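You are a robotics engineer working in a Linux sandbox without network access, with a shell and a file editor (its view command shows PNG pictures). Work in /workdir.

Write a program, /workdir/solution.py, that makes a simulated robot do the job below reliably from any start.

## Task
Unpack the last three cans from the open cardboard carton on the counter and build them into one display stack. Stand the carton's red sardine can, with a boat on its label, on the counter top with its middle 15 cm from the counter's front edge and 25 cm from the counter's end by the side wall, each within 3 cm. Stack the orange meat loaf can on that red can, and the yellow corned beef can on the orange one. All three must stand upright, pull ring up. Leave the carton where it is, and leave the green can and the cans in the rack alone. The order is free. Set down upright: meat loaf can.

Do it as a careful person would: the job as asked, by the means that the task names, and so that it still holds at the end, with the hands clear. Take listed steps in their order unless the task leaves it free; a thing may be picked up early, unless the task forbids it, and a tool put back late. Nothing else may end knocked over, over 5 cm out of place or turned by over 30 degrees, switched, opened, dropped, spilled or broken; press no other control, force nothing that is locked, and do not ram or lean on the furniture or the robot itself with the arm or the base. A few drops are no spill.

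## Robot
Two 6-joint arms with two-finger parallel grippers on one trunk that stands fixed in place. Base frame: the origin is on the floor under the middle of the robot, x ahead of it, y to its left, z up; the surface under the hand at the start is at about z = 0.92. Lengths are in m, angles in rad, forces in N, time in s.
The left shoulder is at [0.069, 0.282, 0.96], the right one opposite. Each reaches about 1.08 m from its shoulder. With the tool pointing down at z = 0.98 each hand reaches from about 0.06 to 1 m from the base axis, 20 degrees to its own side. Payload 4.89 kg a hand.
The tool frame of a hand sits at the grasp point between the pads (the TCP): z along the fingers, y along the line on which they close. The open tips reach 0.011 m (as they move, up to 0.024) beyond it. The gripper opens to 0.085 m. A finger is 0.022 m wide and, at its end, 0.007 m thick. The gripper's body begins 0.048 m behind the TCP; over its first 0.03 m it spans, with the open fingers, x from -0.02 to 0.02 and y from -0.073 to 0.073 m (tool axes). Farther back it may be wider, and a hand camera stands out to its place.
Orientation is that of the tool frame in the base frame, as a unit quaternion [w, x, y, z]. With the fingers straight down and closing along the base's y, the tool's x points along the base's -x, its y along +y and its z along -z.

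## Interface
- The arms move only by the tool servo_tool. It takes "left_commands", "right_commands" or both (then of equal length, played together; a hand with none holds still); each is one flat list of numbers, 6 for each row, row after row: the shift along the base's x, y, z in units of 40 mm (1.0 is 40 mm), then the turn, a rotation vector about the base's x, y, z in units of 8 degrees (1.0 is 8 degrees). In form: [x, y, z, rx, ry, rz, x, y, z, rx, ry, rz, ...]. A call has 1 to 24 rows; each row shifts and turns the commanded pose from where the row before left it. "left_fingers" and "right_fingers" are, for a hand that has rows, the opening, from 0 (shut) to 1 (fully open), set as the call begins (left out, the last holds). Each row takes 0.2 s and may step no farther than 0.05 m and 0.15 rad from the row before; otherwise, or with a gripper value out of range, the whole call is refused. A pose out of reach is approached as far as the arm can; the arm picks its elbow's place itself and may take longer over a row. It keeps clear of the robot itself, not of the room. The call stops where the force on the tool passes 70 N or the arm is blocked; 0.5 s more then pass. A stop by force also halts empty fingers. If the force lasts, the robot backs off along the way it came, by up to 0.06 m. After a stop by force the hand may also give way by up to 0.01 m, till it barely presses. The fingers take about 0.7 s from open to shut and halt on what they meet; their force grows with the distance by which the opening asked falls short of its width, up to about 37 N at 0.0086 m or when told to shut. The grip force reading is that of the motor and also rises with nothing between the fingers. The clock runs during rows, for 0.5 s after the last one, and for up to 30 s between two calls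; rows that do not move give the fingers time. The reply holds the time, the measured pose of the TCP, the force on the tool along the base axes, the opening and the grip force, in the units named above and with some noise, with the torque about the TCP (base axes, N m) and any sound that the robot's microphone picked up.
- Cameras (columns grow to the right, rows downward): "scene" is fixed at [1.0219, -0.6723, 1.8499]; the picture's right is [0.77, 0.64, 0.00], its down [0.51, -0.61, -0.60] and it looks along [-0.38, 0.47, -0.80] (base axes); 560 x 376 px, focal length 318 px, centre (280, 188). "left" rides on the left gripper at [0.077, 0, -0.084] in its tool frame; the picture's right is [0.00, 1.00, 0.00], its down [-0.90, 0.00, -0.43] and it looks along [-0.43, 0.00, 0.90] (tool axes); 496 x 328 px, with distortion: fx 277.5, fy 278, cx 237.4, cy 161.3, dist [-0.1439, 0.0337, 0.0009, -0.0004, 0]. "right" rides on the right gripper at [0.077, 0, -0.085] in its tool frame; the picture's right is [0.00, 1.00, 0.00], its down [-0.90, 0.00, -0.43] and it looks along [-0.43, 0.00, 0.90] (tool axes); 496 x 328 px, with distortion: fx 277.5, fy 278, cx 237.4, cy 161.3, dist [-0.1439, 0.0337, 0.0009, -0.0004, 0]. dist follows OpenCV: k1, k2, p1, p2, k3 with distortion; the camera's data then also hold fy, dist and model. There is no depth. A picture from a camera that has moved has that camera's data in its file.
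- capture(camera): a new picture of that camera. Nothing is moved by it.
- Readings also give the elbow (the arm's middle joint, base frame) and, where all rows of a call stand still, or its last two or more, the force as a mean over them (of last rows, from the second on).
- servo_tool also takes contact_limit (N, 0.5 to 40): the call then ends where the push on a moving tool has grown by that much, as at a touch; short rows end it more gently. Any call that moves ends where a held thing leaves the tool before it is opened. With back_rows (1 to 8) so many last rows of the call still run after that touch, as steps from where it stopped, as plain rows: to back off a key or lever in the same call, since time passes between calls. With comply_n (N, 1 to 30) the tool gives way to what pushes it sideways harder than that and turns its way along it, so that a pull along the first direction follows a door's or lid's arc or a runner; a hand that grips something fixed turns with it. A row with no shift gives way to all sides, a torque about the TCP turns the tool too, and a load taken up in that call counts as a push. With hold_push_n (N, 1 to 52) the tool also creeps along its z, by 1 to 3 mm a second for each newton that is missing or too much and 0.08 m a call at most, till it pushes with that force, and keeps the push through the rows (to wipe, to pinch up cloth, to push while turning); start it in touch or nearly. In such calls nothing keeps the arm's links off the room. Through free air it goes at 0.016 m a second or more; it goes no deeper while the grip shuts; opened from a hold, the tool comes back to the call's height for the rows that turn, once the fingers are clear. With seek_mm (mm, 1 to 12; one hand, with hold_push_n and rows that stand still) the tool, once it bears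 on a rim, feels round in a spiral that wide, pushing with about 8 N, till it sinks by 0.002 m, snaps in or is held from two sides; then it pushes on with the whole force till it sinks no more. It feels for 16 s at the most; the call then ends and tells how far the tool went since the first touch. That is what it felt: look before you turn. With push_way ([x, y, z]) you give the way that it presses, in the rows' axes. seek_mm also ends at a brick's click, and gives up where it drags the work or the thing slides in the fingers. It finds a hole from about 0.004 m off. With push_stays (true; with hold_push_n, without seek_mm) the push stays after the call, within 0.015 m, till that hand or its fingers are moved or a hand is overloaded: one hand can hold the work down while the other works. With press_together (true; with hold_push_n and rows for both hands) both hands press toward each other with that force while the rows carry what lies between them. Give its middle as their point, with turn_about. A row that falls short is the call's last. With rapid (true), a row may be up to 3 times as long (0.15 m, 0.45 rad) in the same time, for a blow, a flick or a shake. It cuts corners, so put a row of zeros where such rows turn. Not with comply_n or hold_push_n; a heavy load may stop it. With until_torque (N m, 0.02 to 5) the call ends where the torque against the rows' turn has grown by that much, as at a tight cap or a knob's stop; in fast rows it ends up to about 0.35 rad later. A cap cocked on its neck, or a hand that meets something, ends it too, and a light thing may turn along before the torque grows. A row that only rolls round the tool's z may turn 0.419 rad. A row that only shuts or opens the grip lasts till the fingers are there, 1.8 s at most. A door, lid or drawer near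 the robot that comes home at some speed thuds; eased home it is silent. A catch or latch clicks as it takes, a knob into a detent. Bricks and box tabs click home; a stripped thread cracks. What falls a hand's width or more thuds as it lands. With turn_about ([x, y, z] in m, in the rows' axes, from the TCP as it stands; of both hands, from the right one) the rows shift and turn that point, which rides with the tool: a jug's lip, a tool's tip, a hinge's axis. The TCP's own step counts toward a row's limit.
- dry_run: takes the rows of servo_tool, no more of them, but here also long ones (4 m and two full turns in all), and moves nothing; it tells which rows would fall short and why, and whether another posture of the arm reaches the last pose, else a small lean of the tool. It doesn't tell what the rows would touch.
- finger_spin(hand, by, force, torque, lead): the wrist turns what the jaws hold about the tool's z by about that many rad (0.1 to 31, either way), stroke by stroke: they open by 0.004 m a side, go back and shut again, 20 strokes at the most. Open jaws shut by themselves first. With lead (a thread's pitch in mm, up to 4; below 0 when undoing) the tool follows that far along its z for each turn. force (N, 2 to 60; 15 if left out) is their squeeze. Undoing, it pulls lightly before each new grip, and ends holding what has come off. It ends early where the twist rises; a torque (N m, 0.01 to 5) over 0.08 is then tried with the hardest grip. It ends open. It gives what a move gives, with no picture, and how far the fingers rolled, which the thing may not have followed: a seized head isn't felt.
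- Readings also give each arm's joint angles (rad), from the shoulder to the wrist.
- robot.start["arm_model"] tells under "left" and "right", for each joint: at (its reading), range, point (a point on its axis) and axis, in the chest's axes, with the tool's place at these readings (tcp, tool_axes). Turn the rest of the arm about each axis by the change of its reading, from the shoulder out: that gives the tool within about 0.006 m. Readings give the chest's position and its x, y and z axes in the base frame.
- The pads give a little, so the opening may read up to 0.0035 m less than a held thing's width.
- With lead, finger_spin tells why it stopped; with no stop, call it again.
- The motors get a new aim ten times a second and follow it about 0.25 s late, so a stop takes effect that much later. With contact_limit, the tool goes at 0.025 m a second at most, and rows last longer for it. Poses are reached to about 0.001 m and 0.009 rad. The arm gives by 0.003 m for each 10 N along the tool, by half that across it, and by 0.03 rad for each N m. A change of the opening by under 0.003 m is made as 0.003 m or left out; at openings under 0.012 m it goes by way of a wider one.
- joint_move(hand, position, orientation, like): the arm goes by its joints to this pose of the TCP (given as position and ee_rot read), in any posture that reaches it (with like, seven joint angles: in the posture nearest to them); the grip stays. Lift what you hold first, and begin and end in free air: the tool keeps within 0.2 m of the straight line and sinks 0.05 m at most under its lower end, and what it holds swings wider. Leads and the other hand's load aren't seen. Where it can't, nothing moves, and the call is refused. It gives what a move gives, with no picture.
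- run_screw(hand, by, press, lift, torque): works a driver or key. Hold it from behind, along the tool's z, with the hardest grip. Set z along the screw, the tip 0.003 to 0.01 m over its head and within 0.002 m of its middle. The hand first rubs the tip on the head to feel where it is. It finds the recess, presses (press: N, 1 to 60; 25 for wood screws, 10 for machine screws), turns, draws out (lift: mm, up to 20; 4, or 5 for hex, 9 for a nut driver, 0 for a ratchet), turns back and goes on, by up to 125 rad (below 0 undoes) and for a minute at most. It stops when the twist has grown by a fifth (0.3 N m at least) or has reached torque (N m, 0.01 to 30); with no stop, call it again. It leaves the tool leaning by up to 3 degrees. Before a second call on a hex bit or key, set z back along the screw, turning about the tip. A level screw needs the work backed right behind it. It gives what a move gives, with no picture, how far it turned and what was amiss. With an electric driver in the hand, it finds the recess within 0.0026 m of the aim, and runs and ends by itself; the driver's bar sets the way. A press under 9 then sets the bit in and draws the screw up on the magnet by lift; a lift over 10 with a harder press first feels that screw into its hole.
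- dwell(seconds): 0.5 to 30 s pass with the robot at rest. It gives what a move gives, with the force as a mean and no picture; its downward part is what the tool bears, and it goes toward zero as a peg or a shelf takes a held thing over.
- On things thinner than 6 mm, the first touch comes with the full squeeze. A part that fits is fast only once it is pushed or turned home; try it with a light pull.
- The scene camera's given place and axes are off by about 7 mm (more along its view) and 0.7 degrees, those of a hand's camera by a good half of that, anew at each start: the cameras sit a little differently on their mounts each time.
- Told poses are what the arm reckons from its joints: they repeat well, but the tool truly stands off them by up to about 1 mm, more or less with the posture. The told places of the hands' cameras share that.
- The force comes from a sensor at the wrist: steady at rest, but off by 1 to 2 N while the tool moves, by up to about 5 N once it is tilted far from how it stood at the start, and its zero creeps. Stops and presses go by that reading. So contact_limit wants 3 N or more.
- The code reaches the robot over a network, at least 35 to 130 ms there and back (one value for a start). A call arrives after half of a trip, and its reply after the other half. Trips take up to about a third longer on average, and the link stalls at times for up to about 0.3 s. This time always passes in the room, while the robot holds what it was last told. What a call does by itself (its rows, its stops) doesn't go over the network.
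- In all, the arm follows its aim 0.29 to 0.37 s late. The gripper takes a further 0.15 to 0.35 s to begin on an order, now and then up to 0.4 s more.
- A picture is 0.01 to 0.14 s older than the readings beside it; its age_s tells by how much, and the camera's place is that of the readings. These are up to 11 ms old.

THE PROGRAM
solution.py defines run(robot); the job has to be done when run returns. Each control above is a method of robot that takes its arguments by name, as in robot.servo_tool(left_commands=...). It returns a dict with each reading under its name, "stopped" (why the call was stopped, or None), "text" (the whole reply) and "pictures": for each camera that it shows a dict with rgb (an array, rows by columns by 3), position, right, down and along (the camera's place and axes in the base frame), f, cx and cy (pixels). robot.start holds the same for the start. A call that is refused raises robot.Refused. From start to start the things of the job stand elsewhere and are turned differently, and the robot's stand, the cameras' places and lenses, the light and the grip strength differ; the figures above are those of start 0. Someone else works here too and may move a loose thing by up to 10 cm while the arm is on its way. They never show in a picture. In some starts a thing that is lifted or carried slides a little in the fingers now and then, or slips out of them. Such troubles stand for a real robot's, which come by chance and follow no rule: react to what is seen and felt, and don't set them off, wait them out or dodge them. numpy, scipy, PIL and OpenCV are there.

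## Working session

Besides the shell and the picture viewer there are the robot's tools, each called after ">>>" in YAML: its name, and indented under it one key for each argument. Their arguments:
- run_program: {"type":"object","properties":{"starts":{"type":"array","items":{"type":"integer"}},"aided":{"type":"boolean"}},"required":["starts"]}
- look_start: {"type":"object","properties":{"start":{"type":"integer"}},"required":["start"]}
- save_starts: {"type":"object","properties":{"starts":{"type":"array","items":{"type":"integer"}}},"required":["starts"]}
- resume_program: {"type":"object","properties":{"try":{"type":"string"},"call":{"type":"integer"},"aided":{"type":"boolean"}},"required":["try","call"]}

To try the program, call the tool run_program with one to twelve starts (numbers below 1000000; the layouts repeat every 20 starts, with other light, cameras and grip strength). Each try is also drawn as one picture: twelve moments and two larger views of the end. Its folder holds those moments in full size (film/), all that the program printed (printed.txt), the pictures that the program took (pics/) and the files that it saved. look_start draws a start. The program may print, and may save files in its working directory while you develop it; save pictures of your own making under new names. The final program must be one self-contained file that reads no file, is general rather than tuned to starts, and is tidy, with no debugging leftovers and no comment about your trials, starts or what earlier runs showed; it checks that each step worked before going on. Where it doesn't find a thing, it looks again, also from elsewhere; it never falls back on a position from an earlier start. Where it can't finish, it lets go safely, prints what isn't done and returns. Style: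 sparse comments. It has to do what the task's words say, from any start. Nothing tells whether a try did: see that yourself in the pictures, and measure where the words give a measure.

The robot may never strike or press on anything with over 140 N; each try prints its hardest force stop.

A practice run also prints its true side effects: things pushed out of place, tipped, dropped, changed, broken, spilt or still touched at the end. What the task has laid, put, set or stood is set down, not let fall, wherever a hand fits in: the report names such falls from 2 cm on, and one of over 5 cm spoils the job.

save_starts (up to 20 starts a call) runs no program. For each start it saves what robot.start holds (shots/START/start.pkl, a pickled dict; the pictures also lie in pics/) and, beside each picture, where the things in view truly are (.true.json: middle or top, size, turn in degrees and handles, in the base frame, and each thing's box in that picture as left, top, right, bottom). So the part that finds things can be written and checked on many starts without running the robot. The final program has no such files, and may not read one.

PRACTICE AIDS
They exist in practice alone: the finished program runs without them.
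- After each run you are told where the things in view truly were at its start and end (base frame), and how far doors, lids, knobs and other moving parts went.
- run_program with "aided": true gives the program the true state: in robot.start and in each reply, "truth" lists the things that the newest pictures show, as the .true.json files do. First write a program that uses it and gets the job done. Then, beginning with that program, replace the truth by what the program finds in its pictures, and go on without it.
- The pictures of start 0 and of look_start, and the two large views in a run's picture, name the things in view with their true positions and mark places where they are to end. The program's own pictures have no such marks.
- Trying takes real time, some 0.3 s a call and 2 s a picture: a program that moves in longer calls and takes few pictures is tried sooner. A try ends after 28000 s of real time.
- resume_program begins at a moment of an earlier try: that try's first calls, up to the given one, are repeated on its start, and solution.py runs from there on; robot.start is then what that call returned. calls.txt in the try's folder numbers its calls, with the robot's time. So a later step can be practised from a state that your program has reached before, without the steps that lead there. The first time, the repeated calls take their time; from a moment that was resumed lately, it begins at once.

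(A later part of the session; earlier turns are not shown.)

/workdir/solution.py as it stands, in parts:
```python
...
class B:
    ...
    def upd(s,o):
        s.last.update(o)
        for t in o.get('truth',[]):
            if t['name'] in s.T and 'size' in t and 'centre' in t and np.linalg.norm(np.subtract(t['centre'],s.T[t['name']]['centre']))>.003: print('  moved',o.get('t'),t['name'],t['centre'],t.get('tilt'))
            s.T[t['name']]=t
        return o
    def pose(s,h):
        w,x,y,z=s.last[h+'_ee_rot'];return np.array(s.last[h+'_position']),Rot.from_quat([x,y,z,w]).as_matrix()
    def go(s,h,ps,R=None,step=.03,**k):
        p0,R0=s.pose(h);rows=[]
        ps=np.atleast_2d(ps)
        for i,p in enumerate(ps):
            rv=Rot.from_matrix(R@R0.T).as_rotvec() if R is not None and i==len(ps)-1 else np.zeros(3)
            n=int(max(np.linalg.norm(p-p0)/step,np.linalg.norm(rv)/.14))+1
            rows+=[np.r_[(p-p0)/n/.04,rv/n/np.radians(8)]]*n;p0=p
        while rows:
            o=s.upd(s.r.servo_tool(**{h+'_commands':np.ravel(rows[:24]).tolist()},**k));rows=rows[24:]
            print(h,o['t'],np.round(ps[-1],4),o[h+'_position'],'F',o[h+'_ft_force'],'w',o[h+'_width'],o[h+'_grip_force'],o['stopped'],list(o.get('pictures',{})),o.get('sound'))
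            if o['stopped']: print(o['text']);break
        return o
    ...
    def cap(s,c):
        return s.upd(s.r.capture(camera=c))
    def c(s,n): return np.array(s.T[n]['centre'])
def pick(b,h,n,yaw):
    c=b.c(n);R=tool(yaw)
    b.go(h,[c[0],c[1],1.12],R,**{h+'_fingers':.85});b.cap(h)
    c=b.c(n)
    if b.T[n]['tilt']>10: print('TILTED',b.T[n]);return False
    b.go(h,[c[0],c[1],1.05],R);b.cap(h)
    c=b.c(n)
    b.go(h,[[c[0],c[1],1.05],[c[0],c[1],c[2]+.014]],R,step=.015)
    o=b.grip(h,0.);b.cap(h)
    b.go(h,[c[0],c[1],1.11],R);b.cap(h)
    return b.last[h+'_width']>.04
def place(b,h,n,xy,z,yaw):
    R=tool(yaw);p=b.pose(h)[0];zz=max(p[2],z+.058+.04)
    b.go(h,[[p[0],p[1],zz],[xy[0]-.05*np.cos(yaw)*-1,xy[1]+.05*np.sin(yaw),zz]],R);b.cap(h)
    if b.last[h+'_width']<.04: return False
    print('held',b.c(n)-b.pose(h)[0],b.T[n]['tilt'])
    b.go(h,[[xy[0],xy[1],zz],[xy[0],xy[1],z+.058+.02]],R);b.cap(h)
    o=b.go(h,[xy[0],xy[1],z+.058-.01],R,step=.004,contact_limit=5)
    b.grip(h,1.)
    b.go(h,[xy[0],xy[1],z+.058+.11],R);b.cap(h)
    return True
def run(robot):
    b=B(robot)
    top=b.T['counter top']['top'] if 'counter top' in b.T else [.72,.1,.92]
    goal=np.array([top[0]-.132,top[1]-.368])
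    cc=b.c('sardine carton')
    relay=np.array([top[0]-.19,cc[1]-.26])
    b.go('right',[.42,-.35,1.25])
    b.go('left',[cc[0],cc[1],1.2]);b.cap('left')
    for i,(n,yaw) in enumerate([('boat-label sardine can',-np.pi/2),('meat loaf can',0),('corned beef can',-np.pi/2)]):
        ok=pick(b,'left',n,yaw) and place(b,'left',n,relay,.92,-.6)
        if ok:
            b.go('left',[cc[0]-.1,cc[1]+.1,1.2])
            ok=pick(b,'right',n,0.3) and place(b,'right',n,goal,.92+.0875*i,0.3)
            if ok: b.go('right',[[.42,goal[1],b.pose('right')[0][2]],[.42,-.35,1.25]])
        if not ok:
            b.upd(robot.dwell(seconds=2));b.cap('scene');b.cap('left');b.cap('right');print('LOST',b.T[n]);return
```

>>> run_program:
  starts: [0]
  aided: true

```text
start 0: the program ran to its end; ended at 43 s after 34 calls; force stops 0; side effects: red front tipped; boat-label sardine can was let fall 5 cm into its place; picture: runs/003_start0/film.png
truly, at the start (base frame, m): boat-label sardine can middle [0.708, 0.075, 0.968], turned -90.0 degrees; counter top top [0.72, 0.15, 0.92], turned -90.0 degrees; meat loaf can middle [0.648, 0.15, 0.968], turned -90.0 degrees; corned beef can middle [0.708, 0.225, 0.968], turned -90.0 degrees; sardine carton left flap middle [0.678, 0.321, 1.017], turned to 186.0 degrees (shut 0.0, open 194.0); sardine carton front flap middle [0.566, 0.15, 0.983], turned to 248.0 degrees (shut 0.0, open 252.0); sardine carton right flap middle [0.678, -0.021, 1.017], turned to 186.0 degrees (shut 0.0, open 194.0); sardine carton middle [0.678, 0.15, 0.97], turned -90.0 degrees; cloth drawer middle [0.598, -0.141, 0.848], slid to 0.0 (shut 0.0, open 0.28); card drawer middle [0.598, 0.432, 0.848], slid to 0.0 (shut 0.0, open 0.28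)
truly, at the end (base frame, m): boat-label sardine can middle [0.562, -0.174, 0.947], turned 22.0 degrees; counter top top [0.72, 0.15, 0.92], turned -90.0 degrees; meat loaf can middle [0.648, 0.15, 0.968], turned -90.0 degrees; corned beef can middle [0.708, 0.225, 0.968], turned -90.0 degrees; sardine carton right flap middle [0.679, -0.019, 1.011], turned to 194.0 degrees (shut 0.0, open 194.0); sardine carton left flap middle [0.678, 0.32, 1.017], turned to 186.0 degrees (shut 0.0, open 194.0); sardine carton front flap middle [0.567, 0.15, 0.983], turned to 248.0 degrees (shut 0.0, open 252.0); cloth drawer middle [0.598, -0.141, 0.848], slid to 0.0 (shut 0.0, open 0.28); sardine carton middle [0.678, 0.15, 0.97], turned -90.0 degrees; sardine carton back flap middle [0.817, 0.15, 1.013], turned to 196.0 degrees (shut 0.0, open 196.0); fish-label sardine can middle [0.828, -0.18, 0.964], turned -90.0 degrees; price card middle [0.78, -0.35, 0.92], turned -82.0 degrees
truly, parts that move: sardine carton left flap turns from 0 (shut) to 194 (open) degrees: 186 at the start, 186 to 186 on the way, 186 at the end; sardine carton front flap turns from 0 (shut) to 252 (open) degrees: 248 at the start, 248 to 248 on the way, 248 at the end; sardine carton right flap turns from 0 (shut) to 194 (open) degrees: 186 at the start, 186 to 194 on the way, 194 at the end; cloth drawer slides from 0 (shut) to 280 (open) mm: 0 at the start, 0 to 0 on the way, 0 at the end; card drawer slides from 0 (shut) to 280 (open) mm: 0 at the start, 0 to 0 on the way, 0 at the end; sardine carton back flap turns from 0 (shut) to 196 (open) degrees: 192.1 at the start, 192.1 to 196 on the way, 196 at the end
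oved 25.8 price card [0.78, -0.35, 0.92] 0
left 25.8 [ 0.53  -0.11   1.088] [0.5304, -0.1094, 1.0883] F [0.1, -0.5, -0.5] w 0.0852 0.1 None [] None
left 29.3 [0.578 0.25  1.2  ] [0.5781, 0.2492, 1.1997] F [0.1, -0.8, -0.3] w 0.0852 0.1 None [] None
right 32.1 [ 0.541 -0.115  1.12 ] [0.5416, -0.1148, 1.1196] F [-0.2, -0.1, -0.2] w 0.0724 0.1 None [] None
  moved 33.6 price card [0.89, -0.34, 0.92] 0
right 33.6 [ 0.541 -0.115  1.05 ] [0.5406, -0.1153, 1.0502] F [0.2, 0.0, 0.7] w 0.072 0.0 None [] None
  moved None price card [0.78, -0.35, 0.92] 0
  moved None price card [0.89, -0.34, 0.92] 0
  moved 36.0 price card [0.78, -0.35, 0.92] 0
  moved 36.0 price card [0.89, -0.34, 0.92] 0
right 36.0 [ 0.541 -0.115  0.978] [0.5415, -0.1148, 0.9777] F [-0.2, 0.0, 0.4] w 0.072 0.1 None [] None
  moved 38.1 price card [0.78, -0.35, 0.92] 0
  moved 38.1 price card [0.89, -0.34, 0.92] 0
right 38.1 [ 0.5415 -0.1148  0.9777] [0.5415, -0.1149, 0.9778] F [0.0, -0.2, 0.0] w 0.0536 36.4 None [] None
  moved None price card [0.78, -0.35, 0.92] 0
  moved None price card [0.89, -0.34, 0.92] 0
  moved 39.9 boat-label sardine can [0.566, -0.183, 0.95] 85
  moved 39.9 price card [0.78, -0.35, 0.92] 0
right 39.9 [ 0.541 -0.115  1.11 ] [0.5403, -0.1148, 1.1094] F [-0.1, 0.1, -0.1] w 0.0364 2.0 stopped in row 5 (right hand): the held thing left the tool; the commanded pose is now the measured one [] None
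t: 39.9
left_position: [0.5782, 0.249, 1.1997]
left_ee_rot: [-0.001, 0.293, 0.956, 0.0]
left_ft_force: [0.2, -0.4, -0.3]
left_torque: [0.07, 0.03, -0.02]
left_width: 0.0852
left_grip_force: 0.2
left_joint angles: [0.072, 0.099, 0.0, 1.321, 1.417, 1.571, -0.525]
left_elbow: [0.1009, 0.41, 1.3828]
right_position: [0.5403, -0.1148, 1.1094]
right_ee_rot: [0.004, -0.147, 0.989, -0.001]
right_ft_force: [-0.1, 0.1, -0.1]
right_torque: [-0.01, -0.01, 0.01]
right_width: 0.0364
right_grip_force: 2.0
right_joint angles: [0.33, 0.143, 0.0, 1.503, 1.653, 1.574, 0.035]
right_elbow: [0.1151, -0.3941, 1.3809]
right joints allow a turn about the tool's z of: [2.967, -2.967]
chest position: [-0.0001, 0.0, 0.9602]
chest axes: [[1.0, 0.0, -0.0001], [0.0, 1.0, 0.0], [0.0001, 0.0, 1.0]]
stopped in row 5 (right hand): the held thing left the tool; the commanded pose is now the measured one
  moved None boat-label sardine can [0.563, -0.176, 0.948] 89
LOST {'name': 'boat-label sardine can', 'centre': [0.562, -0.174, 0.947], 'size': [0.054, 0.054, 0.088], 'yaw': 22.0, 'tilt': 90, 'foot_top_z': [0.909, 0.985]}
```

```bash
cd /workdir; grep -v "price card" runs/003_start0/printed.txt | cut -c1-220 | head -40; ls runs/003_start0 runs/003_start0/pics; cat runs/003_start0/calls.txt | cut -c1-150 | tail -8
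```

```text
right 2.2 [ 0.42 -0.35  1.25] [0.42, -0.3501, 1.2499] F [-0.7, 0.2, 0.0] w 0.0852 0.1 None [] None
left 5.0 [0.678 0.15  1.2  ] [0.6782, 0.1502, 1.1993] F [-0.3, -0.3, -0.3] w 0.0852 0.1 None [] None
left 8.3 [0.708 0.075 1.12 ] [0.7079, 0.0743, 1.1207] F [0.2, -0.1, -0.3] w 0.0724 0.1 None [] None
left 10.0 [0.708 0.075 1.05 ] [0.7083, 0.0749, 1.0497] F [0.0, 0.2, -0.3] w 0.0724 0.1 None [] None
left 12.1 [0.708 0.075 0.982] [0.7096, 0.0752, 0.9933] F [-1.3, 1.8, 20.3] w 0.074 6.8 None [] None
left 14.2 [0.7096 0.0752 0.9933] [0.7083, 0.0748, 0.9831] F [0.6, -2.0, 2.4] w 0.0536 36.4 None [] None
  moved 16.2 boat-label sardine can [0.707, 0.075, 1.093] 1
left 16.2 [0.708 0.075 1.11 ] [0.7074, 0.0748, 1.1088] F [0.3, -0.7, -2.3] w 0.0536 36.3 None [] None
  moved 19.1 boat-label sardine can [0.58, -0.14, 1.058] 14
left 19.1 [ 0.5713 -0.1382  1.1088] [0.5723, -0.1385, 1.1093] F [0.2, -0.5, -2.5] w 0.0536 36.6 None [] None
held [ 0.0077 -0.0015 -0.0513] 14
  moved 21.3 boat-label sardine can [0.538, -0.111, 0.969] 14
left 21.3 [ 0.53  -0.11   0.998] [0.5313, -0.1089, 1.0153] F [-1.2, 5.2, 33.2] w 0.0532 36.4 None [] None
  moved 22.7 boat-label sardine can [0.54, -0.116, 0.968] 1
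left 22.7 [ 0.53  -0.11   0.968] [0.53, -0.1093, 1.0074] F [-0.1, -0.4, -2.2] w 0.0532 35.5 stopped in row 4 (left hand): the force on the tool changed by as much as was asked; the commanded pose now lies on the row's li
t: 22.7
left_position: [0.53, -0.1093, 1.0074]
left_ee_rot: [0.013, 0.293, 0.956, 0.005]
left_ft_force: [-0.1, -0.4, -2.2]
left_torque: [0.09, 0.04, 0.0]
left_width: 0.0532
left_grip_force: 35.5
left_joint angles: [0.66, 0.511, 0.0, 1.274, 1.808, 1.59, 0.065]
left_elbow: [0.2199, 0.287, 1.331]
right_position: [0.4203, -0.3498, 1.2498]
right_ee_rot: [0.001, 0.0, 1.0, 0.0]
right_ft_force: [-0.1, -0.1, 0.4]
right_torque: [0.02, 0.02, 0.03]
right_width: 0.0852
right_grip_force: 0.0
right_joint angles: [-0.182, -0.311, 0.0, 1.552, 1.243, 1.571, -0.182]
right_elbow: [-0.066, -0.3899, 1.3649]
left joints allow a turn about the tool's z of: [2.967, -2.967]
chest position: [-0.0001, 0.0, 0.9602]
chest axes: [[1.0, 0.0, 0.0001], [0.0, 1.0, 0.0], [-0.0001, 0.0, 1.0]]
stopped in row 4 (left hand): the force on the tool changed by as much as was asked; the commanded pose now lies on the row's line, as far along as the tool got
  moved 24.4 boat-label sardine can [0.541, -0.115, 0.964] 0
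left 24.4 [ 0.53   -0.1093  1.0074] [0.5303, -0.1093, 1.0091] F [0.0, 0.0, -0.6] w 0.0852 0.1 None [] None
left 25.8 [ 0.53  -0.11   1.088] [0.5304, -0.1094, 1.0883] F [0.1, -0.5, -0.5] w 0.0852 0.1 None [] None
left 29.3 [0.578 0.25  1.2  ] [0.5781, 0.2492, 1.1997] F [0.1, -0.8, -0.3] w 0.0852 0.1 None [] None
runs/003_start0:
calls.txt
film
film.png
pics
printed.txt
solution.py

runs/003_start0/pics:
000_left.json
000_left.png
000_right.json
000_right.png
000_scene.json
000_scene.png
003_left.json
003_left.png
006_left.json
006_left.png
008_left.json
008_left.png
012_left.json
012_left.png
014_left.json
014_left.png
017_left.json
017_left.png
019_left.json
019_left.png
024_left.json
024_left.png
028_right.json
028_right.png
030_right.json
030_right.png
034_right.json
034_right.png
036_right.json
036_right.png
038_scene.json
038_scene.png
039_left.json
039_left.png
040_right.json
040_right.png
27 38.1 s servo_tool
28 38.2 s capture
29 39.9 s servo_tool
30 40.0 s capture
31 42.7 s dwell
32 42.8 s capture
33 42.9 s capture
34 43.0 s capture
```

View /workdir/runs/003_start0/film.png

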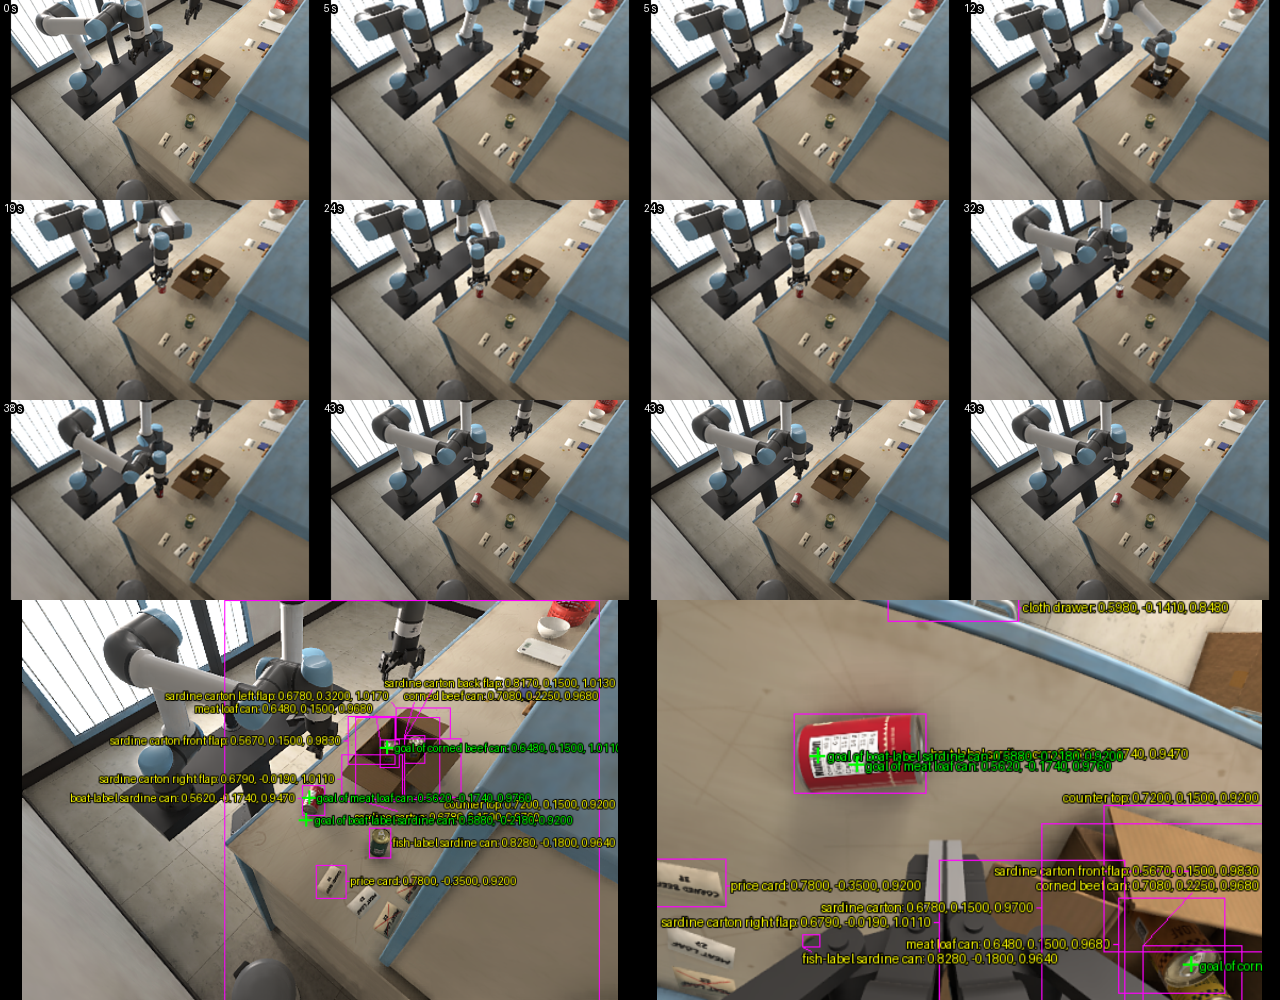

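```bash
cd /workdir; python3 - <<'E'
s=open('solution.py').read()
s=s.replace("            if t['name'] in s.T and","            if t['name']=='price card': continue\n            if t['name'] in s.T and")
s=s.replace("if o['stopped']: print(o['text']);break","if o['stopped']: break")
s=s.replace("o['stopped'],list(o.get('pictures',{})),o.get('sound'))","(o['stopped'] or '')[:70],[(k,v) for k,v in o.items() if 'sound' in k or 'heard' in k])")
s=s.replace("_fingers':.85","_fingers':.78").replace("[c[0],c[1],c[2]+.014]","[c[0],c[1],c[2]+(.028 if h=='left' else .008)]")
s=s.replace("b.go(h,[c[0],c[1],1.11],R);b.cap(h)","b.go(h,[c[0],c[1],1.13],R);b.cap(h);print('held',b.c(n)-b.pose(h)[0],b.T[n]['tilt'])")
s=s.replace("""    b.go(h,[[xy[0],xy[1],zz],[xy[0],xy[1],z+.058+.02]],R);b.cap(h)
    o=b.go(h,[xy[0],xy[1],z+.058-.01],R,step=.004,contact_limit=5)
""","""    off=b.c(n)-b.pose(h)[0];xy=xy-off[:2];zt=z+.044-off[2]
    b.go(h,[[xy[0],xy[1],zz],[xy[0],xy[1],zt+.015]],R);b.cap(h)
    if b.last[h+'_width']<.04: return False
    print('held',b.c(n)-b.pose(h)[0],b.T[n]['tilt'])
    o=b.go(h,[xy[0],xy[1],zt-.01],R,step=.003,contact_limit=5)
""")
s=s.replace("zz=max(p[2],z+.058+.04)","zz=max(p[2],z+.058+.07)")
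s=s.replace("b.go(h,[xy[0],xy[1],z+.058+.11],R)","b.go(h,[xy[0],xy[1],z+.058+.09],R)")
s=s.replace("    b=B(robot)\n","    b=B(robot)\n    print({n:t['centre'] for n,t in b.T.items() if 'can' in n})\n")
open('solution.py','w').write(s)
E
cat > show.py <<'E'
import sys,glob,re
for r in sys.argv[1:]:
    print('=====',r)
    for l in open(r+'/printed.txt'):
        if l.startswith(('held','LOST','TILT')) or 'left the tool' in l or 'sound' in l or 'heard' in l: print(l.rstrip()[:200])
E
```

```text
(no output)
```

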